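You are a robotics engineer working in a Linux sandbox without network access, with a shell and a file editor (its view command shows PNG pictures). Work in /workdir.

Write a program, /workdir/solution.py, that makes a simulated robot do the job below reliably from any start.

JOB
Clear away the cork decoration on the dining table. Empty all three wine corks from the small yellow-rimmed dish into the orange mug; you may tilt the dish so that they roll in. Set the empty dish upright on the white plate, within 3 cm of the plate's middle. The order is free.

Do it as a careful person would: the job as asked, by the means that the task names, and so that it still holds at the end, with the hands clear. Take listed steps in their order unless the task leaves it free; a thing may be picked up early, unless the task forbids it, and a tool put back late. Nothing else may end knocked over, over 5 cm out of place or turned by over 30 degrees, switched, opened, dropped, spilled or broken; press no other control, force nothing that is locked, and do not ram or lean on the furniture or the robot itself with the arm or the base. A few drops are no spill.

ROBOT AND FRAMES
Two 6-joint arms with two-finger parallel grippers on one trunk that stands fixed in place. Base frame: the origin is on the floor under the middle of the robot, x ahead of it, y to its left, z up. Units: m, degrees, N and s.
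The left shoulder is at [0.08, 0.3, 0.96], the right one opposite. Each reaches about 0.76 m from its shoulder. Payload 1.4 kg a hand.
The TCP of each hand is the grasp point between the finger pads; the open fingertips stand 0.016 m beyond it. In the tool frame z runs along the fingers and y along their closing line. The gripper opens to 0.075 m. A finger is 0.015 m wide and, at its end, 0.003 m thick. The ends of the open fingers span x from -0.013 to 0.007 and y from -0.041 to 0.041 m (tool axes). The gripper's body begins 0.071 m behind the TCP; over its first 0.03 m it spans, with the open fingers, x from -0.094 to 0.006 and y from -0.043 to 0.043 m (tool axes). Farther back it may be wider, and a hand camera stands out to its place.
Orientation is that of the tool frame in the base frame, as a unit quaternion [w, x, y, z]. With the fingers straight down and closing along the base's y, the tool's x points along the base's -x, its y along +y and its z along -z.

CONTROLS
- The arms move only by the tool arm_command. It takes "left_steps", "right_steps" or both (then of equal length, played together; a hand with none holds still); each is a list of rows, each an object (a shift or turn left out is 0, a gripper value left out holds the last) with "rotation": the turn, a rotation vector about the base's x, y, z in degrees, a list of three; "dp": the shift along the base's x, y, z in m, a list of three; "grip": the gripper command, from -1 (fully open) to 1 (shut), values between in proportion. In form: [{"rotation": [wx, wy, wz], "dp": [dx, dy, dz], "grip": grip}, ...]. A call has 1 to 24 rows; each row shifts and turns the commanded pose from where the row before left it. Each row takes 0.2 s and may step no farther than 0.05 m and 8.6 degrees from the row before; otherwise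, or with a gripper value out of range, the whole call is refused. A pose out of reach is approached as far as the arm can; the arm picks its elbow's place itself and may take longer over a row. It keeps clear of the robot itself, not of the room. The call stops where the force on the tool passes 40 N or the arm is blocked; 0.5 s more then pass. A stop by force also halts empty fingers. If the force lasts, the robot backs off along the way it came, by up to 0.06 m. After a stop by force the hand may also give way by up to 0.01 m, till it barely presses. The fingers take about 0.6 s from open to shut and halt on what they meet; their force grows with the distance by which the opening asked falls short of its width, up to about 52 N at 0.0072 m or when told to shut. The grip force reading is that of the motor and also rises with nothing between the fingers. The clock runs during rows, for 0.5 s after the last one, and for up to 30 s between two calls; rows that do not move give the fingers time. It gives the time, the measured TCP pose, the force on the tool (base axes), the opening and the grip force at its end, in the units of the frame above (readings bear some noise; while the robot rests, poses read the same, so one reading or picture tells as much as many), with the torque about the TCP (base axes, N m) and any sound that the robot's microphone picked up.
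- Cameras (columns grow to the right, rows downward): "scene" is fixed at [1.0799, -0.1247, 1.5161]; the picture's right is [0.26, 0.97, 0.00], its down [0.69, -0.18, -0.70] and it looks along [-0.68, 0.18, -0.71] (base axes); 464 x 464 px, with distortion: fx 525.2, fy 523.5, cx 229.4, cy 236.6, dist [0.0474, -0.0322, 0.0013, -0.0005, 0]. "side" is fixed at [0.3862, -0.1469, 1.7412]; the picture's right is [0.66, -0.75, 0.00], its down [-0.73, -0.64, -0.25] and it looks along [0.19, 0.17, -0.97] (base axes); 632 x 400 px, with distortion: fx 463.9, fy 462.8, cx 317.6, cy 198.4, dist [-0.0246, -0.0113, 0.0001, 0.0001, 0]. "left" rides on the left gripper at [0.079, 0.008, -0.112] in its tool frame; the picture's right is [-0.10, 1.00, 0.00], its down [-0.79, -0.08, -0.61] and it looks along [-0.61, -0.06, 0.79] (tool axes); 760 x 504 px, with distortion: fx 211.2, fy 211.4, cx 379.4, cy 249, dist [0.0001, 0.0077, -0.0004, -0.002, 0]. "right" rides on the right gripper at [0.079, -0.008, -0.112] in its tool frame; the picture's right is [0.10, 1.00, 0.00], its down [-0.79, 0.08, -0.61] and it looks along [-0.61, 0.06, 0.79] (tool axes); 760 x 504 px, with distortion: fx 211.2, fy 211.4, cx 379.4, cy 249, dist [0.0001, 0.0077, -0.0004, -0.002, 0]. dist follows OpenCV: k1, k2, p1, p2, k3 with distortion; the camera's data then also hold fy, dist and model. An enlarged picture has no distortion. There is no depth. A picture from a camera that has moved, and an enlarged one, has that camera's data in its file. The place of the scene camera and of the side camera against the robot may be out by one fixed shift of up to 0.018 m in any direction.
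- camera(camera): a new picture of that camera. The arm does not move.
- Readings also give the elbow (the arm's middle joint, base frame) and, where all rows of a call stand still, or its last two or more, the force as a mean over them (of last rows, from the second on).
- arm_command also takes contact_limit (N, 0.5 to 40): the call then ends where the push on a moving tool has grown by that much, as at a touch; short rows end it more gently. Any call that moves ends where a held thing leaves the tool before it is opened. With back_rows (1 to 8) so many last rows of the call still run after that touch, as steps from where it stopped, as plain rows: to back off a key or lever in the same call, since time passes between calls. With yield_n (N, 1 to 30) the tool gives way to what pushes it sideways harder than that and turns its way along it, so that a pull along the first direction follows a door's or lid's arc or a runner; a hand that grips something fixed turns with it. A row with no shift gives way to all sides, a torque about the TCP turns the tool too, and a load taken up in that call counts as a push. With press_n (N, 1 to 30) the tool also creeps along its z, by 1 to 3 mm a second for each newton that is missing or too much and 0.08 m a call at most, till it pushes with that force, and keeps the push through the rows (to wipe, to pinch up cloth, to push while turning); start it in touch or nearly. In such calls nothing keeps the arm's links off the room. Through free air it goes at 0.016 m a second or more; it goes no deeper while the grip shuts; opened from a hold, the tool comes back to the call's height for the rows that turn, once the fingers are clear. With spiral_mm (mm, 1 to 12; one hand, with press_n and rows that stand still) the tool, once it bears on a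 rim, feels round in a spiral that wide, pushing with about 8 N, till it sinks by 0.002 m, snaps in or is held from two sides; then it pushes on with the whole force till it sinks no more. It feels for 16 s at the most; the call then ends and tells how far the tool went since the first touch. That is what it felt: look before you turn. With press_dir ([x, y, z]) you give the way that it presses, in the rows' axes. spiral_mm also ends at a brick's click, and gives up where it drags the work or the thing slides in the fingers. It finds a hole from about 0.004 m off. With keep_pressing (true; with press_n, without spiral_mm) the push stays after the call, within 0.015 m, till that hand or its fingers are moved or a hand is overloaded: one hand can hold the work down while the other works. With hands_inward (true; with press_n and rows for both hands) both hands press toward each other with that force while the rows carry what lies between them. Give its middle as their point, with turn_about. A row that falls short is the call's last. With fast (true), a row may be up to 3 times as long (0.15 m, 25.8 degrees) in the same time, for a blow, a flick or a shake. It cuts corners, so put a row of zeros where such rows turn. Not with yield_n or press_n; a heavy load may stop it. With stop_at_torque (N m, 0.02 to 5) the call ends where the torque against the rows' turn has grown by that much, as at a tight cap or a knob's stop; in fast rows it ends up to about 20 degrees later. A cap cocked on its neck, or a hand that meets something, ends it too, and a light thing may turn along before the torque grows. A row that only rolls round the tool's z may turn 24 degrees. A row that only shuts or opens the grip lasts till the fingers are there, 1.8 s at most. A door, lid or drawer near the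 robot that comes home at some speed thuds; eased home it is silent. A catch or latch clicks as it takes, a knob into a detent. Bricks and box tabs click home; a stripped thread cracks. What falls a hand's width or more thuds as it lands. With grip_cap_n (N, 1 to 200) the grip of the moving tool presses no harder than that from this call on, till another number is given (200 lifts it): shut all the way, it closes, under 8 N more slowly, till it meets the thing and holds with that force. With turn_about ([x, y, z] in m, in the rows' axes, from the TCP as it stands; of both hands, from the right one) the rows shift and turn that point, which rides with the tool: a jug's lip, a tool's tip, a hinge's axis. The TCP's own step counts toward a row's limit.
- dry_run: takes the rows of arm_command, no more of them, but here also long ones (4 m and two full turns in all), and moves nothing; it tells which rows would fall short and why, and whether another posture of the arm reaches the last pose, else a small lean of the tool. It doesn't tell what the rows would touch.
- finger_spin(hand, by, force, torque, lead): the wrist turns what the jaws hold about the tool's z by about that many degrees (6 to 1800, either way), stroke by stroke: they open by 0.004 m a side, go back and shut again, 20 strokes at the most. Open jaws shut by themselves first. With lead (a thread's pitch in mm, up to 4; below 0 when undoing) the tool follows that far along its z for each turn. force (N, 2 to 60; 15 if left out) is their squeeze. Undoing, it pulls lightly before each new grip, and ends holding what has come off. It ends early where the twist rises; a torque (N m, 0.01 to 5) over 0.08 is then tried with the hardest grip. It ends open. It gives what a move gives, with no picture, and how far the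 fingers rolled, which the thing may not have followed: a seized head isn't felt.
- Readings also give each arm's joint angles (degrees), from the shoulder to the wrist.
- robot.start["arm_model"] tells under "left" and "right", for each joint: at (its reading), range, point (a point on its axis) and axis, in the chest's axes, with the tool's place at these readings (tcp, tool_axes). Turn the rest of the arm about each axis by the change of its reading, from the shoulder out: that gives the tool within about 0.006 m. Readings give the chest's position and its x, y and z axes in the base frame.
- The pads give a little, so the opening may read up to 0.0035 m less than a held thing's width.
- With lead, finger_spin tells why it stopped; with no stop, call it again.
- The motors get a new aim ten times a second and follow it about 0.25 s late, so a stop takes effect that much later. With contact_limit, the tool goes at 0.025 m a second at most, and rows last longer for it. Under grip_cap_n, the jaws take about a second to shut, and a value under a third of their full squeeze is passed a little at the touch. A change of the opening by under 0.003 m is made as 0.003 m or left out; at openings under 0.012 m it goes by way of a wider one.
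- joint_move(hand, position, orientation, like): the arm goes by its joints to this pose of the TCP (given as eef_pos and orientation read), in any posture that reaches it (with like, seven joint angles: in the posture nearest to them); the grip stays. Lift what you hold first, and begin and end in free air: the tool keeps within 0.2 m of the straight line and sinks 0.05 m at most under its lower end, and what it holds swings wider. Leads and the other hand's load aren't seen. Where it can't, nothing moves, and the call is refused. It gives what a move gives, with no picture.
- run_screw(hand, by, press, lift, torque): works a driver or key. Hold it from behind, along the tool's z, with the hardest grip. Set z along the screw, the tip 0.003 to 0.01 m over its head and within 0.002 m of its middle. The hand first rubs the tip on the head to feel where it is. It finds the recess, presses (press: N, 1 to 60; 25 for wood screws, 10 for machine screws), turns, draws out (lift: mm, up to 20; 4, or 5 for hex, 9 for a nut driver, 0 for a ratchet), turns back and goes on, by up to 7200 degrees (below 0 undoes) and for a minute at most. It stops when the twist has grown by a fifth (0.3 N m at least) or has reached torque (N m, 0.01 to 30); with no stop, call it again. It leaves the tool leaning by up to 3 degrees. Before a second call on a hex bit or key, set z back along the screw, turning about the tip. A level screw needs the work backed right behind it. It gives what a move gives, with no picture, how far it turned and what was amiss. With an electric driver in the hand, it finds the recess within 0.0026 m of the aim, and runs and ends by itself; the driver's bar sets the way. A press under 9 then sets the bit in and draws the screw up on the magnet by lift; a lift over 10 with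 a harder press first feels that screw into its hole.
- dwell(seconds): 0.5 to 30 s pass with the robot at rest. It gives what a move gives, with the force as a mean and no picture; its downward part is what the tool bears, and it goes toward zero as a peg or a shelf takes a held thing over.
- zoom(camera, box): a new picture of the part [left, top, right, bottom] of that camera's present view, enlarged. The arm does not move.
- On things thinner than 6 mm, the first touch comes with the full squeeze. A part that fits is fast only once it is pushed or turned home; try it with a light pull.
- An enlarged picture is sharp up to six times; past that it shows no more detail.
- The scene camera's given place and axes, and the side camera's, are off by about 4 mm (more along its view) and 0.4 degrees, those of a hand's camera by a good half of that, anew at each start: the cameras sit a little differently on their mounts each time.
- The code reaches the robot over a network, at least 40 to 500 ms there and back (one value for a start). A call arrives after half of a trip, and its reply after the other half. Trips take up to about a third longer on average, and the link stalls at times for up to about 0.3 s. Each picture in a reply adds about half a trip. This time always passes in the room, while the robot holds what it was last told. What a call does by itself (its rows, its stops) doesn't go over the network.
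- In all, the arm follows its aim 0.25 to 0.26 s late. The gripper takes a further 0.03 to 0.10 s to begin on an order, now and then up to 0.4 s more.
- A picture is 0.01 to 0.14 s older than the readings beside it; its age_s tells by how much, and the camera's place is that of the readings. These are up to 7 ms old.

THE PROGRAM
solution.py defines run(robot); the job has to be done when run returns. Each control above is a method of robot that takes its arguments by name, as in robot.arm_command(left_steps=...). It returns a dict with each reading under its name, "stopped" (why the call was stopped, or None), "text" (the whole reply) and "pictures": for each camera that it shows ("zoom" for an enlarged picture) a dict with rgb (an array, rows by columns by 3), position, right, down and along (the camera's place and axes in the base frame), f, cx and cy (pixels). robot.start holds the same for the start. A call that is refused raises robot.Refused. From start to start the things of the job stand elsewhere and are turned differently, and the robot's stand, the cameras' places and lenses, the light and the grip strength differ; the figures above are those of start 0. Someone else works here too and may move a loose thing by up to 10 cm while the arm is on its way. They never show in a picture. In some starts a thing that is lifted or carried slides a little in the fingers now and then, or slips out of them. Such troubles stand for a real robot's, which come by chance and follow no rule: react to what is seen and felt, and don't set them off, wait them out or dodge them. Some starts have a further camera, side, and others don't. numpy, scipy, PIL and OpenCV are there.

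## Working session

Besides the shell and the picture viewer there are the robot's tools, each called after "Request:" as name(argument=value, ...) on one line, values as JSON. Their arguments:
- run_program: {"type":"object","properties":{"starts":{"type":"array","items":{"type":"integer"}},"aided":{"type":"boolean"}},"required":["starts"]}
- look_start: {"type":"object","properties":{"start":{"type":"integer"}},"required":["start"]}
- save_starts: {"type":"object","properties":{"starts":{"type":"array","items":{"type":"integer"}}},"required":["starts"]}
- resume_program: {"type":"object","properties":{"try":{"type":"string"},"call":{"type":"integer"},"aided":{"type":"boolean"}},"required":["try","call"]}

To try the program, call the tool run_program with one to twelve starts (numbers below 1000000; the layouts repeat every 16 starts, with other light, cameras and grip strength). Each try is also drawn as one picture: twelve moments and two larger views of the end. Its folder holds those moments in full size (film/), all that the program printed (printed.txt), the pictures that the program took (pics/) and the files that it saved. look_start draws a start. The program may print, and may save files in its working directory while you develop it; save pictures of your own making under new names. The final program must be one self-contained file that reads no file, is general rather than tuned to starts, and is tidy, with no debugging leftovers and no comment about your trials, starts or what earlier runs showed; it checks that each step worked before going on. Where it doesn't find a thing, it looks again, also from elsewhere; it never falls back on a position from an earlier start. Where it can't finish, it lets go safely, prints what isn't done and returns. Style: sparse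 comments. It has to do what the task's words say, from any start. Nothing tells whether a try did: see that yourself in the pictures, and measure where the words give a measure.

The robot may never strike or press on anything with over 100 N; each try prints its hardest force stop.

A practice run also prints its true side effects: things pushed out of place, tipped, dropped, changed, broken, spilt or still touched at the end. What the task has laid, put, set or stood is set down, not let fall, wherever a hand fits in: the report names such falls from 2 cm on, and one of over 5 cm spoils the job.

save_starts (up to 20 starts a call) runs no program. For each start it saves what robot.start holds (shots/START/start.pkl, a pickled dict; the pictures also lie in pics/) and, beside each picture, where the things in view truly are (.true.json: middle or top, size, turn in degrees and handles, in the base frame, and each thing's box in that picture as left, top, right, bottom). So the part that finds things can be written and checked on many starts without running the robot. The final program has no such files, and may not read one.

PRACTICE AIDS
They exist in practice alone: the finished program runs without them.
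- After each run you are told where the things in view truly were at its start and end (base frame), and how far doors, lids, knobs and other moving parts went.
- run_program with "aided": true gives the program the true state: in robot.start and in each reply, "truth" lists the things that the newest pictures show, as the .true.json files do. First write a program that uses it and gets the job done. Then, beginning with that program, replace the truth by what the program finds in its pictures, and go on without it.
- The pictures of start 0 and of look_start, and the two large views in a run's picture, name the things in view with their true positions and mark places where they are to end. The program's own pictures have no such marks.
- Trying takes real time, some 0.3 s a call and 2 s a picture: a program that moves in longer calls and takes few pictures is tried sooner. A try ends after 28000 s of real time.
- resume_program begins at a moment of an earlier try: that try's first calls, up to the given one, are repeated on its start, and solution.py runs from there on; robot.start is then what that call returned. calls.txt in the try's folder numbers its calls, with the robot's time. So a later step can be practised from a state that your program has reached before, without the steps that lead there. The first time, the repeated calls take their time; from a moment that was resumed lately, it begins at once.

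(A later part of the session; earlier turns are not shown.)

Request:
run_program(starts=[5,7,6,17,18,19,20,24,25,26,28,29])

```text
start 5: the program ran to its end; ended at 221 s after 189 calls; force stops 0; side effects: none; picture: runs/009_start5/film.png
truly, at the start (base frame, m): wine cork middle [0.475, 0.131, 0.768], turned 43.0 degrees; mug middle [0.436, -0.011, 0.795], turned -83.0 degrees; wine cork middle [0.498, 0.11, 0.786], turned 53.0 degrees; wine cork middle [0.496, 0.142, 0.772], turned 43.0 degrees; small dish middle [0.481, 0.127, 0.765], turned 45.0 degrees; side plate middle [0.656, 0.305, 0.762], turned 122.0 degrees; tumbler middle [0.449, 0.329, 0.8], turned 45.0 degrees; spoon middle [0.385, 0.443, 0.752], turned -135.0 degrees
truly, at the end (base frame, m): wine cork middle [0.42, 0.004, 0.785], turned 23.0 degrees; mug middle [0.436, -0.011, 0.795], turned -83.0 degrees; wine cork middle [0.434, 0.016, 0.767], turned 1.0 degrees; wine cork middle [0.448, 0.01, 0.785], turned 15.0 degrees; small dish middle [0.658, 0.306, 0.77], turned 51.0 degrees; side plate middle [0.656, 0.305, 0.762], turned 122.0 degrees; tumbler middle [0.449, 0.329, 0.8], turned 45.0 degrees; spoon middle [0.385, 0.443, 0.752], turned -135.0 degrees
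truly, parts that move: nutcracker lever turns from 0 (shut) to 60 (open) degrees: 0.1 at the start, 0.1 to 0.1 on the way, 0.1 at the end

start 7: the program ran to its end; ended at 330 s after 246 calls; force stops 0; side effects: none; picture: runs/009_start7/film.png
truly, at the start (base frame, m): wine cork middle [0.51, 0.096, 0.768], turned 43.0 degrees; mug middle [0.487, -0.044, 0.795], turned -55.0 degrees; wine cork middle [0.533, 0.075, 0.786], turned 53.0 degrees; wine cork middle [0.531, 0.106, 0.772], turned 43.0 degrees; small dish middle [0.516, 0.092, 0.765], turned 45.0 degrees; side plate middle [0.652, 0.253, 0.762], turned 134.0 degrees; tumbler middle [0.484, 0.293, 0.8], turned 45.0 degrees; spoon middle [0.42, 0.407, 0.752], turned -135.0 degrees
truly, at the end (base frame, m): wine cork middle [0.49, -0.023, 0.788], turned 42.0 degrees; mug middle [0.487, -0.044, 0.795], turned -55.0 degrees; wine cork middle [0.479, -0.019, 0.767], turned 11.0 degrees; wine cork middle [0.456, -0.023, 0.777], turned 156.0 degrees; small dish middle [0.654, 0.255, 0.77], turned 71.0 degrees; side plate middle [0.652, 0.253, 0.762], turned 134.0 degrees; tumbler middle [0.484, 0.293, 0.8], turned 45.0 degrees; spoon middle [0.42, 0.407, 0.752], turned -135.0 degrees; dinner plate middle [0.537, 0.523, 0.762], turned 45.0 degrees
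truly, parts that move: nutcracker lever turns from 0 (shut) to 60 (open) degrees: 0.1 at the start, 0.1 to 0.1 on the way, 0.1 at the end

start 6: the program ran to its end; ended at 276 s after 262 calls; force stops 0; side effects: none; picture: runs/009_start6/film.png
truly, at the start (base frame, m): wine cork middle [0.545, -0.01, 0.768], turned 43.0 degrees; mug middle [0.621, -0.184, 0.795], turned 79.0 degrees; wine cork middle [0.569, -0.031, 0.786], turned 53.0 degrees; wine cork middle [0.567, 0.0, 0.772], turned 43.0 degrees; small dish middle [0.552, -0.014, 0.765], turned 45.0 degrees; side plate middle [0.709, 0.152, 0.762], turned 146.0 degrees; spoon middle [0.455, 0.301, 0.752], turned -135.0 degrees; tumbler middle [0.52, 0.187, 0.8], turned 45.0 degrees; dinner plate middle [0.573, 0.417, 0.762], turned 45.0 degrees
truly, at the end (base frame, m): wine cork middle [0.624, -0.194, 0.789], turned 14.0 degrees; mug middle [0.621, -0.184, 0.795], turned 79.0 degrees; wine cork middle [0.627, -0.202, 0.767], turned -82.0 degrees; wine cork middle [0.603, -0.206, 0.79], turned 6.0 degrees; small dish middle [0.711, 0.152, 0.77], turned 51.0 degrees; side plate middle [0.709, 0.152, 0.762], turned 146.0 degrees; tumbler middle [0.52, 0.187, 0.8], turned 45.0 degrees; spoon middle [0.455, 0.301, 0.752], turned -135.0 degrees; dinner plate middle [0.573, 0.417, 0.762], turned 45.0 degrees
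truly, parts that move: nutcracker lever turns from 0 (shut) to 60 (open) degrees: 0.1 at the start, 0.1 to 0.1 on the way, 0.1 at the end

start 17: the program ran to its end; ended at 246 s after 250 calls; force stops 0; side effects: none; picture: runs/009_start17/film.png
truly, at the start (base frame, m): wine cork middle [0.475, 0.06, 0.768], turned 43.0 degrees; mug middle [0.498, -0.113, 0.795], turned 156.0 degrees; wine cork middle [0.498, 0.039, 0.786], turned 53.0 degrees; wine cork middle [0.496, 0.071, 0.772], turned 43.0 degrees; small dish middle [0.481, 0.056, 0.765], turned 45.0 degrees; side plate middle [0.588, 0.197, 0.762], turned 48.0 degrees; tumbler middle [0.449, 0.258, 0.8], turned 45.0 degrees; spoon middle [0.385, 0.372, 0.752], turned -135.0 degrees
truly, at the end (base frame, m): wine cork middle [0.526, -0.11, 0.774], turned 13.0 degrees; mug middle [0.498, -0.113, 0.795], turned 156.0 degrees; wine cork middle [0.506, -0.125, 0.767], turned 56.0 degrees; wine cork middle [0.514, -0.128, 0.79], turned 44.0 degrees; small dish middle [0.596, 0.201, 0.77], turned 38.0 degrees; side plate middle [0.588, 0.197, 0.762], turned 48.0 degrees; tumbler middle [0.449, 0.258, 0.8], turned 45.0 degrees; spoon middle [0.385, 0.372, 0.752], turned -135.0 degrees; dinner plate middle [0.502, 0.488, 0.762], turned 45.0 degrees
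truly, parts that move: nutcracker lever turns from 0 (shut) to 60 (open) degrees: 0.1 at the start, 0.1 to 0.1 on the way, 0.1 at the end

start 18: the program ran to its end; ended at 256 s after 223 calls; force stops 0; side effects: none; picture: runs/009_start18/film.png
truly, at the start (base frame, m): wine cork middle [0.475, 0.061, 0.768], turned 43.0 degrees; mug middle [0.549, -0.044, 0.795], turned -157.0 degrees; wine cork middle [0.498, 0.039, 0.786], turned 53.0 degrees; wine cork middle [0.496, 0.071, 0.772], turned 43.0 degrees; small dish middle [0.481, 0.057, 0.765], turned 45.0 degrees; side plate middle [0.653, 0.235, 0.762], turned 127.0 degrees; tumbler middle [0.449, 0.258, 0.8], turned 45.0 degrees; spoon middle [0.385, 0.372, 0.752], turned -135.0 degrees
truly, at the end (base frame, m): wine cork middle [0.627, -0.012, 0.783], turned 36.0 degrees; mug middle [0.617, -0.026, 0.795], turned -154.0 degrees; wine cork middle [0.632, -0.03, 0.767], turned 76.0 degrees; wine cork middle [0.651, -0.005, 0.777], turned 50.0 degrees; small dish middle [0.652, 0.237, 0.77], turned 49.0 degrees; side plate middle [0.653, 0.235, 0.762], turned 127.0 degrees; tumbler middle [0.449, 0.258, 0.8], turned 45.0 degrees; spoon middle [0.385, 0.372, 0.752], turned -135.0 degrees; dinner plate middle [0.502, 0.488, 0.762], turned 45.0 degrees
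truly, parts that move: nutcracker lever turns from 0 (shut) to 60 (open) degrees: 0.1 at the start, 0.1 to 0.1 on the way, 0.1 at the end
Setback: the mug has moved

start 19: the program ran to its end; ended at 197 s after 198 calls; force stops 0; side effects: none; picture: runs/009_start19/film.png
truly, at the start (base frame, m): wine cork middle [0.475, 0.061, 0.768], turned 43.0 degrees; mug middle [0.57, -0.108, 0.795], turned 133.0 degrees; wine cork middle [0.498, 0.039, 0.786], turned 53.0 degrees; wine cork middle [0.496, 0.071, 0.772], turned 43.0 degrees; small dish middle [0.481, 0.057, 0.765], turned 45.0 degrees; side plate middle [0.636, 0.221, 0.762], turned 146.0 degrees; tumbler middle [0.449, 0.258, 0.8], turned 45.0 degrees; spoon middle [0.385, 0.372, 0.752], turned -135.0 degrees
truly, at the end (base frame, m): wine cork middle [0.562, -0.12, 0.777], turned 25.0 degrees; mug middle [0.57, -0.108, 0.795], turned 133.0 degrees; wine cork middle [0.586, -0.135, 0.777], turned 13.0 degrees; wine cork middle [0.588, -0.109, 0.777], turned -5.0 degrees; small dish middle [0.639, 0.222, 0.77], turned 52.0 degrees; side plate middle [0.636, 0.221, 0.762], turned 146.0 degrees; tumbler middle [0.449, 0.258, 0.8], turned 45.0 degrees; spoon middle [0.385, 0.372, 0.752], turned -135.0 degrees; dinner plate middle [0.502, 0.488, 0.762], turned 45.0 degrees
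truly, parts that move: nutcracker lever turns from 0 (shut) to 60 (open) degrees: 0.1 at the start, 0.1 to 0.1 on the way, 0.1 at the end

start 20: the program ran to its end; ended at 299 s after 254 calls; force stops 0; side effects: none; picture: runs/009_start20/film.png
truly, at the start (base frame, m): wine cork middle [0.475, 0.061, 0.768], turned 43.0 degrees; mug middle [0.404, -0.047, 0.795], turned 126.0 degrees; wine cork middle [0.498, 0.039, 0.786], turned 53.0 degrees; wine cork middle [0.496, 0.071, 0.772], turned 43.0 degrees; small dish middle [0.481, 0.057, 0.765], turned 45.0 degrees; side plate middle [0.642, 0.229, 0.762], turned 148.0 degrees; tumbler middle [0.449, 0.258, 0.8], turned 45.0 degrees; spoon middle [0.385, 0.372, 0.752], turned -135.0 degrees
truly, at the end (base frame, m): wine cork middle [0.4, -0.067, 0.788], turned -129.0 degrees; mug middle [0.404, -0.047, 0.795], turned 126.0 degrees; wine cork middle [0.407, -0.059, 0.767], turned 64.0 degrees; wine cork middle [0.424, -0.064, 0.797], turned 79.0 degrees; small dish middle [0.646, 0.23, 0.77], turned 46.0 degrees; side plate middle [0.642, 0.229, 0.762], turned 148.0 degrees; tumbler middle [0.449, 0.258, 0.8], turned 45.0 degrees; spoon middle [0.385, 0.372, 0.752], turned -135.0 degrees; dinner plate middle [0.502, 0.488, 0.762], turned 45.0 degrees
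truly, parts that move: nutcracker lever turns from 0 (shut) to 60 (open) degrees: 0.1 at the start, 0.1 to 0.1 on the way, 0.1 at the end

start 24: the program ran to its end; ended at 184 s after 198 calls; force stops 0; side effects: none; picture: runs/009_start24/film.png
truly, at the start (base frame, m): wine cork middle [0.439, 0.096, 0.768], turned 43.0 degrees; mug middle [0.511, -0.06, 0.795], turned 126.0 degrees; wine cork middle [0.463, 0.075, 0.786], turned 53.0 degrees; wine cork middle [0.461, 0.106, 0.772], turned 43.0 degrees; small dish middle [0.446, 0.092, 0.765], turned 45.0 degrees; side plate middle [0.594, 0.221, 0.762], turned -49.0 degrees; tumbler middle [0.414, 0.293, 0.8], turned 45.0 degrees; spoon middle [0.349, 0.407, 0.752], turned -135.0 degrees
truly, at the end (base frame, m): wine cork middle [0.522, -0.096, 0.777], turned -54.0 degrees; mug middle [0.511, -0.06, 0.795], turned 126.0 degrees; wine cork middle [0.523, -0.065, 0.767], turned -66.0 degrees; wine cork middle [0.531, -0.075, 0.786], turned -86.0 degrees; small dish middle [0.598, 0.222, 0.77], turned 37.0 degrees; side plate middle [0.594, 0.221, 0.762], turned -49.0 degrees; tumbler middle [0.414, 0.293, 0.8], turned 45.0 degrees; spoon middle [0.349, 0.407, 0.752], turned -135.0 degrees; dinner plate middle [0.467, 0.523, 0.762], turned 45.0 degrees; nutcracker lever middle [0.809, 0.139, 0.925], turned to 0.1 degrees (shut 0.0, open 60.0)
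truly, parts that move: nutcracker lever turns from 0 (shut) to 60 (open) degrees: 0.1 at the start, 0.1 to 0.1 on the way, 0.1 at the end

start 25: the program ran to its end; ended at 326 s after 296 calls; force stops 0; side effects: none; picture: runs/009_start25/film.png
truly, at the start (base frame, m): wine cork middle [0.51, 0.025, 0.768], turned 43.0 degrees; mug middle [0.574, -0.179, 0.795], turned 54.0 degrees; wine cork middle [0.533, 0.004, 0.786], turned 53.0 degrees; wine cork middle [0.531, 0.035, 0.772], turned 43.0 degrees; small dish middle [0.516, 0.021, 0.765], turned 45.0 degrees; side plate middle [0.636, 0.133, 0.762], turned 143.0 degrees; tumbler middle [0.484, 0.223, 0.8], turned 45.0 degrees; spoon middle [0.42, 0.336, 0.752], turned -135.0 degrees
truly, at the end (base frame, m): mug middle [0.574, -0.179, 0.795], turned 54.0 degrees; wine cork middle [0.552, -0.206, 0.777], turned -1.0 degrees; wine cork middle [0.57, -0.186, 0.798], turned -1.0 degrees; small dish middle [0.636, 0.133, 0.77], turned 46.0 degrees; side plate middle [0.636, 0.133, 0.762], turned 143.0 degrees; tumbler middle [0.484, 0.223, 0.8], turned 45.0 degrees; spoon middle [0.42, 0.336, 0.752], turned -135.0 degrees; dinner plate middle [0.537, 0.452, 0.762], turned 45.0 degrees
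truly, parts that move: nutcracker lever turns from 0 (shut) to 60 (open) degrees: 0.1 at the start, 0.1 to 0.1 on the way, 0.1 at the end
Setback: the dish has moved

start 26: the program ran to its end; ended at 252 s after 200 calls; force stops 0; side effects: none; picture: runs/009_start26/film.png
truly, at the start (base frame, m): wine cork middle [0.51, 0.025, 0.768], turned 43.0 degrees; mug middle [0.587, -0.156, 0.795], turned 136.0 degrees; wine cork middle [0.533, 0.004, 0.786], turned 53.0 degrees; wine cork middle [0.531, 0.035, 0.772], turned 43.0 degrees; small dish middle [0.516, 0.021, 0.765], turned 45.0 degrees; side plate middle [0.675, 0.201, 0.762], turned -137.0 degrees; tumbler middle [0.484, 0.223, 0.8], turned 45.0 degrees; spoon middle [0.42, 0.336, 0.752], turned -135.0 degrees
truly, at the end (base frame, m): wine cork middle [0.596, -0.183, 0.809], turned 71.0 degrees; mug middle [0.587, -0.156, 0.795], turned 136.0 degrees; wine cork middle [0.595, -0.181, 0.777], turned 7.0 degrees; wine cork middle [0.606, -0.16, 0.767], turned 55.0 degrees; small dish middle [0.675, 0.202, 0.77], turned 36.0 degrees; side plate middle [0.675, 0.202, 0.762], turned -137.0 degrees; tumbler middle [0.484, 0.223, 0.8], turned 45.0 degrees; spoon middle [0.42, 0.336, 0.752], turned -135.0 degrees; dinner plate middle [0.537, 0.452, 0.762], turned 45.0 degrees
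truly, parts that move: nutcracker lever turns from 0 (shut) to 60 (open) degrees: 0.1 at the start, 0.1 to 0.1 on the way, 0.1 at the end

start 28: the program ran to its end; ended at 205 s after 229 calls; force stops 0; side effects: none; picture: runs/009_start28/film.png
truly, at the start (base frame, m): wine cork middle [0.475, 0.06, 0.768], turned 43.0 degrees; mug middle [0.535, -0.073, 0.795], turned 139.0 degrees; wine cork middle [0.498, 0.039, 0.786], turned 53.0 degrees; wine cork middle [0.496, 0.071, 0.772], turned 43.0 degrees; small dish middle [0.481, 0.056, 0.765], turned 45.0 degrees; side plate middle [0.583, 0.177, 0.762], turned -42.0 degrees; tumbler middle [0.449, 0.258, 0.8], turned 45.0 degrees; spoon middle [0.385, 0.372, 0.752], turned -135.0 degrees
truly, at the end (base frame, m): wine cork middle [0.552, -0.077, 0.79], turned 70.0 degrees; mug middle [0.535, -0.073, 0.795], turned 139.0 degrees; wine cork middle [0.544, -0.098, 0.777], turned 14.0 degrees; wine cork middle [0.552, -0.072, 0.767], turned 74.0 degrees; small dish middle [0.584, 0.176, 0.77], turned 54.0 degrees; side plate middle [0.583, 0.177, 0.762], turned -42.0 degrees; tumbler middle [0.449, 0.258, 0.8], turned 45.0 degrees; spoon middle [0.385, 0.372, 0.752], turned -135.0 degrees; dinner plate middle [0.502, 0.488, 0.762], turned 45.0 degrees
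truly, parts that move: nutcracker lever turns from 0 (shut) to 60 (open) degrees: 0.1 at the start, 0.1 to 0.1 on the way, 0.1 at the end

start 29: the program ran to its end; ended at 209 s after 207 calls; force stops 0; side effects: none; picture: runs/009_start29/film.png
truly, at the start (base frame, m): wine cork middle [0.475, 0.061, 0.768], turned 43.0 degrees; mug middle [0.564, -0.156, 0.795], turned -126.0 degrees; wine cork middle [0.498, 0.039, 0.786], turned 53.0 degrees; wine cork middle [0.496, 0.071, 0.772], turned 43.0 degrees; small dish middle [0.481, 0.057, 0.765], turned 45.0 degrees; side plate middle [0.619, 0.163, 0.762], turned 137.0 degrees; tumbler middle [0.449, 0.258, 0.8], turned 45.0 degrees; spoon middle [0.385, 0.372, 0.752], turned -135.0 degrees
truly, at the end (base frame, m): wine cork middle [0.582, -0.149, 0.78], turned 58.0 degrees; mug middle [0.564, -0.156, 0.795], turned -126.0 degrees; wine cork middle [0.554, -0.143, 0.777], turned -41.0 degrees; wine cork middle [0.58, -0.128, 0.767], turned 70.0 degrees; small dish middle [0.622, 0.162, 0.77], turned 46.0 degrees; side plate middle [0.619, 0.163, 0.762], turned 137.0 degrees; tumbler middle [0.449, 0.258, 0.8], turned 45.0 degrees; spoon middle [0.385, 0.372, 0.752], turned -135.0 degrees; dinner plate middle [0.502, 0.488, 0.762], turned 45.0 degrees
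truly, parts that move: nutcracker lever turns from 0 (shut) to 60 (open) degrees: 0.1 at the start, 0.1 to 0.1 on the way, 0.1 at the end
```

```bash
cd /workdir; ls; ls runs | tail -30; cd dev; ls -la; wc -l p*.py; cat build.sh; cat wrap.py
```

```text
dev
pics
runs
shots
solution.py
start0
tools.py
002_start0
003_start0
003_start12
003_start7
005_start0
006_start0
007_start0
007_start21
008_start0
008_start11
008_start14
008_start5
008_start6
008_start7
009_start17
009_start18
009_start19
009_start20
009_start24
009_start25
009_start26
009_start28
009_start29
009_start5
009_start6
009_start7
total 372
drwxr-xr-x 3 agent agent  4096 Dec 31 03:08 .
drwxr-xr-x 7 agent agent  4096 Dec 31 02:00 ..
drwxr-xr-x 2 agent agent  4096 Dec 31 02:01 __pycache__
-rw-r--r-- 1 agent agent  1653 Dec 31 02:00 base.py
-rw-r--r-- 1 agent agent 65489 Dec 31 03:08 body.py
-rw-r--r-- 1 agent agent   245 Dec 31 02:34 build.sh
-rw-r--r-- 1 agent agent  1544 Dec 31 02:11 cal1.py
-rw-r--r-- 1 agent agent   877 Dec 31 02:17 cal2.py
-rw-r--r-- 1 agent agent  2228 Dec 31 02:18 cal3.py
-rw-r--r-- 1 agent agent 63859 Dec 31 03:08 final.py
-rw-r--r-- 1 agent agent  1585 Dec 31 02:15 g1.py
-rw-r--r-- 1 agent agent  2038 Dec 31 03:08 p1_head.py
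-rw-r--r-- 1 agent agent 11462 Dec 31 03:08 p2_view.py
-rw-r--r-- 1 agent agent 10162 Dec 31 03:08 p3_corks.py
-rw-r--r-- 1 agent agent 18244 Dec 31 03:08 p4_plan.py
-rw-r--r-- 1 agent agent  7212 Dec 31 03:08 p5_hand.py
-rw-r--r-- 1 agent agent 16371 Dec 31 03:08 p6_job.py
-rw-r--r-- 1 agent agent   322 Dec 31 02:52 pic.py
-rw-r--r-- 1 agent agent   619 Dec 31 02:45 replay.py
-rw-r--r-- 1 agent agent 67337 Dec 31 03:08 sol.py
-rw-r--r-- 1 agent agent  1734 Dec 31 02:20 t_cork.py
-rw-r--r-- 1 agent agent   348 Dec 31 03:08 t_first.py
-rw-r--r-- 1 agent agent   891 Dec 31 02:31 t_h.py
-rw-r--r-- 1 agent agent   989 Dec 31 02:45 t_lag.py
-rw-r--r-- 1 agent agent   469 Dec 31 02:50 t_lag2.py
-rw-r--r-- 1 agent agent   974 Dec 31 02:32 t_map.py
-rw-r--r-- 1 agent agent  2067 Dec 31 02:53 t_plan.py
-rw-r--r-- 1 agent agent   218 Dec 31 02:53 t_plan2.py
-rw-r--r-- 1 agent agent   648 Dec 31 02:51 t_r1.py
-rw-r--r-- 1 agent agent  1020 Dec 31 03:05 t_sil.py
-rw-r--r-- 1 agent agent   434 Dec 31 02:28 t_top.py
-rw-r--r-- 1 agent agent   965 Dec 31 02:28 t_wb.py
-rw-r--r-- 1 agent agent  1836 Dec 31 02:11 v0.py
-rw-r--r-- 1 agent agent  1832 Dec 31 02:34 wrap.py
-rw-r--r-- 1 agent agent   779 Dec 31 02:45 x1.py
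   63 p1_head.py
  234 p2_view.py
  213 p3_corks.py
  366 p4_plan.py
  160 p5_hand.py
  354 p6_job.py
    6 pic.py
 1396 total
cd /workdir/dev
cat p[0-9]_*.py > body.py
cat body.py wrap.py > sol.py; echo "NO_SIDE = ${NO_SIDE:-False}" >> sol.py
grep -v '#D$' body.py > final.py
[ "$1" = dev ] && cp sol.py ../solution.py
[ "$1" = final ] && cp final.py ../solution.py
true


# ======== development wrapper
import pickle as _pk, time as _tm, traceback as _tb
_LOG = [None]; _STATE = {"clock": 0, "n": 0}
def _fmt(x):
    if isinstance(x, np.ndarray): return "[" + " ".join(_fmt(v) for v in x) + "]"
    if isinstance(x, (float, np.floating)): return "%.1f" % x if abs(x) >= 1.5 else "%.4f" % x if abs(x) < 1 else "%.2f" % x
    if isinstance(x, dict): return "{" + " ".join("%s:%.2f" % kv for kv in x.items()) + "}"
    if isinstance(x, (list, tuple)): return "(" + " ".join(_fmt(v) for v in x) + ")"
    if isinstance(x, Rim): return "Rim" + _fmt((x.centre, x.normal, x.share))
    return str(x)
def log(*a):
    line = "%d " % _STATE["n"] + " ".join(_fmt(x) for x in a)
    if _LOG[0] is None: print(line)
    else: _LOG[0].write(line + "\n"); _LOG[0].flush()
class _Recorder:
    def __init__(self, robot):
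        self.robot, self.Refused = robot, robot.Refused
        self.start = dict(robot.start)
        if NO_SIDE: self.start["pictures"] = {k: v for k, v in robot.start["pictures"].items() if k != "side"}
        self.file = open("record.pkl", "wb"); _pk.dump(self.start, self.file)
    def __getattr__(self, name):
        def call(**k):
            r = getattr(self.robot, name)(**k); _STATE["n"] += 1
            _pk.dump((name, k, r), self.file); self.file.flush()
            if r.get("stopped"): log("STOPPED", r["stopped"])
            if name == "arm_command":
                heard = [l for l in r["text"].split("\n") if "sound" in l.lower() or "hear" in l.lower()]
                if heard: log("HEARD", heard)
            return r
        return call
_run = run
def run(robot):
    _LOG[0] = open("log.txt", "w"); t = _tm.process_time()
    try: _run(_Recorder(robot))
    except Exception: log(_tb.format_exc()); print(_tb.format_exc()[-600:])
    log("cpu", _tm.process_time() - t)
```

```bash
cd /workdir/dev; cat p1_head.py p2_view.py
```

```text
"""Move the corks one by one from the dish into the mug, then set the dish on the plate."""
from copy import copy
from dataclasses import dataclass
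from itertools import combinations, product

import cv2
import numpy as np
from scipy.ndimage import map_coordinates
from scipy.optimize import least_squares
from scipy.spatial.transform import Rotation

UP = np.array([0.0, 0.0, 1.0])
USUAL_TABLE_HEIGHT = 0.75
CORKS = 3
CORK_RADIUS, CORK_HALF = 0.0115, 0.021
# Radius and height of the circle where each thing's white face ends.
RIMS = {"dish": (0.0464, 0.027), "mug": (0.035, 0.09), "plate": (0.09, 0.021), "glass": (0.034, 0.1)}

# The dish's inner and outer face: distance from its axis, height over the table.
BOWL_INNER = np.array([[0, 0.006], [0.022, 0.0065], [0.03, 0.01], [0.036, 0.0145], [0.042, 0.0215], [0.0464, 0.028]])
BOWL_OUTER = np.array([[0, 0], [0.024, 0], [0.032, 0.0055], [0.039, 0.012], [0.045, 0.02], [0.05, 0.028]])


def unit(v):
    v = np.asarray(v, float)
    return v / np.maximum(np.linalg.norm(v, axis=-1, keepdims=True), 1e-12)


def norm(v):
    return np.linalg.norm(v, axis=-1)


def turn(degrees):
    return Rotation.from_rotvec(degrees, degrees=True).as_matrix()


def turn_of(matrix):
    return Rotation.from_matrix(matrix).as_rotvec(degrees=True)


def grid(*axes):
    return np.stack(np.meshgrid(*axes, indexing="ij"), -1).reshape(-1, len(axes))


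def across(axis):
    """Two unit vectors square to the axis and to each other."""
    helper = np.where(np.abs(axis[..., 2:]) < 0.9, UP, [1.0, 0.0, 0.0])
    first = unit(np.cross(helper, axis))
    return first, np.cross(axis, first)


def circle(radius, count=72, axis=UP):
    angle = np.arange(count)[:, None] * 2 * np.pi / count
    first, second = across(axis)
    return radius * (np.cos(angle) * first + np.sin(angle) * second)


def tipping(axis, onto):
    """The smallest turn that takes one unit vector to another."""
    normal = np.cross(axis, onto)
    return turn(unit(normal) * np.degrees(np.arctan2(norm(normal), axis @ onto)))


# ---------------------------------------------------------------- pictures

class View:
    """A picture with its camera; place and axes can be corrected."""

    def __init__(self, picture):
        self.place = np.array(picture["position"], float)
        axes = np.array([picture["right"], picture["down"], picture["along"]], float).T
        self.axes = Rotation.from_matrix(axes).as_matrix()
        self.focal = np.array([picture["f"], picture.get("fy", picture["f"])], float)
        self.centre = np.array([picture["cx"], picture["cy"]], float)
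        self.dist = np.array(picture.get("dist", np.zeros(5)), float)
        self.rgb = cv2.GaussianBlur(np.asarray(picture["rgb"], np.float32), (0, 0), 0.8)
        self.size = np.array(self.rgb.shape[1::-1])
        red, green, self.blue = np.moveaxis(self.rgb, 2, 0)
        self.colour = red - 1.6 * self.blue
        self.tint = (red - self.blue) / (red + self.blue + 20)
        self.yellow = (green - self.blue) / np.maximum(red - self.blue, 20)
        self.white = (np.clip((0.26 - np.abs(self.tint)) / 0.12, 0, 1)
                      * np.clip((self.blue - 45) / 35, 0, 1))

    def project(self, points, place=None, axes=None):
        local = (points - (self.place if place is None else place)) @ (self.axes if axes is None else axes)
        flat = np.clip(local[..., :2] / np.maximum(local[..., 2:], 1e-3), -2.5, 2.5)
        if self.dist.any():
            k1, k2, p1, p2, k3 = self.dist
            x, y = flat[..., 0], flat[..., 1]
            r2 = x * x + y * y
            gain = 1 + r2 * (k1 + r2 * (k2 + r2 * k3))
            flat = np.stack([x * gain + 2 * p1 * x * y + p2 * (r2 + 2 * x * x),
                             y * gain + p1 * (r2 + 2 * y * y) + 2 * p2 * x * y], -1)
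        return flat * self.focal + self.centre

    def shows(self, pixels, border=0):
        return ((pixels >= border) & (pixels <= self.size - 1 - border)).all(-1)

    def scale(self, point):
        """Pixels per metre at a point."""
        return self.focal[0] / max((point - self.place) @ self.axes[:, 2], 0.02)

    @staticmethod
    def sample(image, pixels, outside=0.0):
        return map_coordinates(image, [pixels[..., 1], pixels[..., 0]], order=1, cval=outside)


def outward(outline):
    tangent = np.roll(outline, -1, -2) - np.roll(outline, 1, -2)
    normal = unit(np.stack([tangent[..., 1], -tangent[..., 0]], -1))
    return normal * np.sign(((outline - outline.mean(-2, keepdims=True)) * normal).sum((-2, -1), keepdims=True))


def rim_edges(view, outline, reach):
    """Where white turns to colour near an outline: points, normals and which were found."""
    normal = outward(outline)
    steps = np.arange(-reach - 3, reach + 3.01, 0.5)
    pixels = outline[:, None] + steps[None, :, None] * normal[:, None]
    colour, tint, white = (view.sample(image, pixels, np.nan) for image in (view.colour, view.tint, view.white))
    rise = np.zeros_like(colour)
    rise[:, 6:-6] = ((colour[:, 8:-4] - colour[:, 4:-8])
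                     * (np.maximum(white[:, :-12], white[:, 2:-10]) > 0.6)
                     * (np.maximum(tint[:, 12:], tint[:, 9:-3]) > 0.17))
    rise = np.nan_to_num(rise)
    best = np.clip((rise * (1 - 0.3 * np.abs(steps) / (reach + 3))).argmax(1), 1, len(steps) - 2)
    before, peak, after = (rise[np.arange(len(best)), best + k] for k in (-1, 0, 1))
    shift = np.clip(0.5 * (before - after) / np.minimum(before - 2 * peak + after, -1e-6), -0.5, 0.5)
    return outline + (steps[best] + 0.5 * shift)[:, None] * normal, normal, peak > 16


def rim_score(view, rings):
    """How much each ring looks like the end of a white face, from 0 to 1."""
    outline = view.project(rings)
    normal = outward(outline) * max(1.6, 0.002 * view.scale(rings.mean((0, 1))))
    inner = view.sample(view.white, outline - 1.3 * normal)
    outer = view.sample(np.clip(view.tint / 0.3, 0, 1), outline + 0.9 * normal)
    return (inner * outer).mean(1)


def rim_map(view, name, middle, half):
    """Level centres around a point and how much each looks like the middle of this rim."""
    radius, pitch = RIMS[name][0], 0.002
    pad = int(radius / pitch) + 5
    side = np.arange(-int(half / pitch) - pad, int(half / pitch) + pad + 1) * pitch
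    points = middle + grid(side, side, [0.0]).reshape(len(side), len(side), 3)
    pixels = view.project(points)

    def ring(image, offset):
        flat = view.sample(image, pixels)
        for i, j, _ in np.round(circle(radius + offset, 40) / pitch).astype(int) + pad:
            yield flat[i:i + len(side) - 2 * pad, j:j + len(side) - 2 * pad]

    if name == "glass":
        sides = zip(ring(view.tint, -0.006), ring(view.tint, 0), ring(view.tint, 0.006), ring(view.blue, 0))
        marks = (np.clip((np.minimum(a, c) - b) / 0.08, 0, 1) * (light > 90) for a, b, c, light in sides)
    else:
        marks = map(np.multiply, ring(view.white, -0.005), ring(np.clip(view.tint / 0.3, 0, 1), 0.003))
    return points[pad:-pad, pad:-pad].reshape(-1, 3), sum(marks).ravel() / 40


def seek_rim(view, name, guess, span):
    """The centre within span of the guess, across the line of sight, that fits the picture best."""
    sight = unit(guess - view.place)
    basis = np.array([*across(sight), sight])
    best, score = guess, 0.0
    for span, step in ((span, max(0.003, span / 22)), (0.005, 0.001)):
        side = np.arange(-span, span + 1e-6, step)
        offsets = grid(side, side, np.array([-0.05, 0, 0.05]) * min(norm(guess - view.place), 0.25))
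        centres = best + offsets[norm(offsets[:, :2]) <= span + 1e-6] @ basis
        scores = rim_score(view, centres[:, None] + circle(RIMS[name][0], 40))
        best, score = centres[scores.argmax()], scores.max()
    return best, score


@dataclass
class Rim:
    centre: np.ndarray
    normal: np.ndarray
    share: float = 0.0


def fit_rim(views, name, guess, slack, normal=UP, sway=0.01):
    """A rim's pose, and the share of it that agrees with the best of the pictures."""
    ring, tilts = circle(RIMS[name][0], 72, normal), np.array(across(normal))
    prior, state = np.r_[[slack] * 3, sway, sway], np.zeros(5)
    noises = [max(0.5, 0.0003 * view.scale(guess)) for view in views]

    def outlines(x):
        return [view.project(guess + x[:3] + ring @ turn(x[3:] @ tilts).T) for view in views]

    def misfits(x):
        return [((outline - points) * normals).sum(1)[found] / noise
                for outline, (points, normals, found), noise in zip(outlines(x), edges, noises)]

    for reach in (0.004, 0.002, 0.0012):
        edges = [rim_edges(view, outline, max(2.0, reach * view.scale(guess)))
                 for view, outline in zip(views, outlines(state))]
        if sum(found.sum() for _, _, found in edges) < 12:
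            return Rim(guess, normal)
        state = least_squares(lambda x: np.concatenate(misfits(x) + [x / prior]), state,
                              loss="cauchy", x_scale=prior).x
    share = max((np.abs(misfit) < 1.8).sum() for misfit in misfits(state)) / len(ring)
    return Rim(guess + state[:3], turn(state[3:] @ tilts) @ normal, share)


def right_colour(view, name, centre):
    """Tells the dish's yellow band from the mug's orange one."""
    band = view.project(centre + circle(RIMS[name][0] + 0.0018))
    coloured = view.sample(view.tint, band) > 0.1
    if name == "plate" or not coloured.any():
        return True
    yellow = np.median(view.sample(view.yellow, band)[coloured])
    return yellow > 0.53 if name == "dish" else yellow < 0.66


def find_rim(view, name, middle, half):
    """The centre of a thing's rim near a level square, or None."""
    centres, scores = rim_map(view, name, middle, half)
    if name == "glass":
        return centres[scores.argmax()] if scores.max() > 0.6 else None
    while scores.max() > 0.35:
        peak = centres[scores.argmax()]
        scores = np.where(norm(centres - peak) > 0.03, scores, 0)
        rim = fit_rim([view], name, peak, 0.02)
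        if rim.share > 0.5 and abs(rim.centre[2] - peak[2]) < 0.035 and right_colour(view, name, rim.centre):
            return rim.centre
    return None


def handle_marks(view, foot, directions):
    """For each direction: above 0 if the picture shows the mug's handle there, below 0 if it shows none."""
    loop = np.array([[0.053, 0.076], [0.066, 0.072], [0.07, 0.058], [0.07, 0.04], [0.066, 0.026], [0.053, 0.022]])
    points = foot + loop[:, :1] * directions[:, None] + loop[:, 1:] * UP
    sight = unit(points - view.place)
    line = points + np.linspace(-0.12, 0.12, 41)[:, None, None, None] * sight
    pixels = view.project(points)
    free = (BODIES["mug"].distance(line - foot).min(0) > 0.003) & view.shows(pixels)
    tint = view.sample(view.tint, pixels)
    free &= (tint > 0.12) | (view.sample(view.blue, pixels) > 140)
    if not free.any():
        return np.zeros(len(directions))
    orange = np.clip((tint - np.median(tint[free])) / 0.12, 0, 1) * (view.sample(view.yellow, pixels) < 0.62)
    return ((orange - 0.5) * free).mean(1)


def match_rims(view, rims, pivot, slack, twist):
    """The turn about the pivot and the shift of a camera that lay the rims, one by one, on the picture.

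    Returns both and the share of each matched rim that agrees. The view itself stays as it is.
    """
    view = copy(view)
    place, axes = view.place, view.axes
    prior = np.r_[[twist] * 3, [slack] * 3]
    state, spread = np.zeros(6), np.diag(prior ** 2)
    seen, shares = {}, {}

    def pose(x):
        spin = turn(x[:3])
        return pivot + x[3:] + spin @ (place - pivot), spin @ axes

    def misfits(x):
        camera = pose(x)
        return [((view.project(ring, *camera) - points) * normal).sum(1) / noise
                for ring, points, normal, noise in seen.values()]

    for name, centre in rims.items():
        ring = centre + circle(RIMS[name][0])
        if view.shows(view.project(ring)).mean() < 0.4 or unit(place - centre)[2] < 0.2:
            continue
        lever = np.c_[np.radians(np.cross(np.eye(3), centre - pivot).T), np.eye(3)]
        span = 0.004 + 2.6 * np.sqrt(np.linalg.eigvalsh(lever @ spread @ lever.T).max())
        apparent, score = seek_rim(view, name, centre, span)
        if score < 0.25 or not right_colour(view, name, apparent):
            continue
        outline = view.project(ring - centre + apparent)
        trial, scale = state, view.scale(centre)
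        noise = max(0.5, 0.0004 * scale)
        for attempt, reach in enumerate((0.004, 0.003, 0.0015)):
            points, normal, found = rim_edges(view, outline, max(2.0, reach * scale))
            seen[name] = ring[found], points[found], normal[found], noise
            for loss in ("soft_l1", "cauchy")[min(attempt, 1):]:
                fit = least_squares(lambda x: np.r_[np.concatenate(misfits(x)), x / prior], trial,
                                    loss=loss, x_scale=prior)
                trial = fit.x
            outline = view.project(ring, *pose(trial))
        agree = {key: (np.abs(m) < 1.6).sum() / len(ring) for key, m in zip(seen, misfits(trial))}
        if (agree[name] < 0.36 or np.abs(trial / prior).max() > 3.5
                or any(agree[key] < 0.8 * shares[key] for key in shares)):
            del seen[name]
            continue
        state, shares = trial, agree
        spread = np.linalg.inv(fit.jac.T @ fit.jac / 9 + np.diag(prior ** -2.0))
        view.place, view.axes = pose(state)
    return turn(state[:3]), state[3:], shares
```

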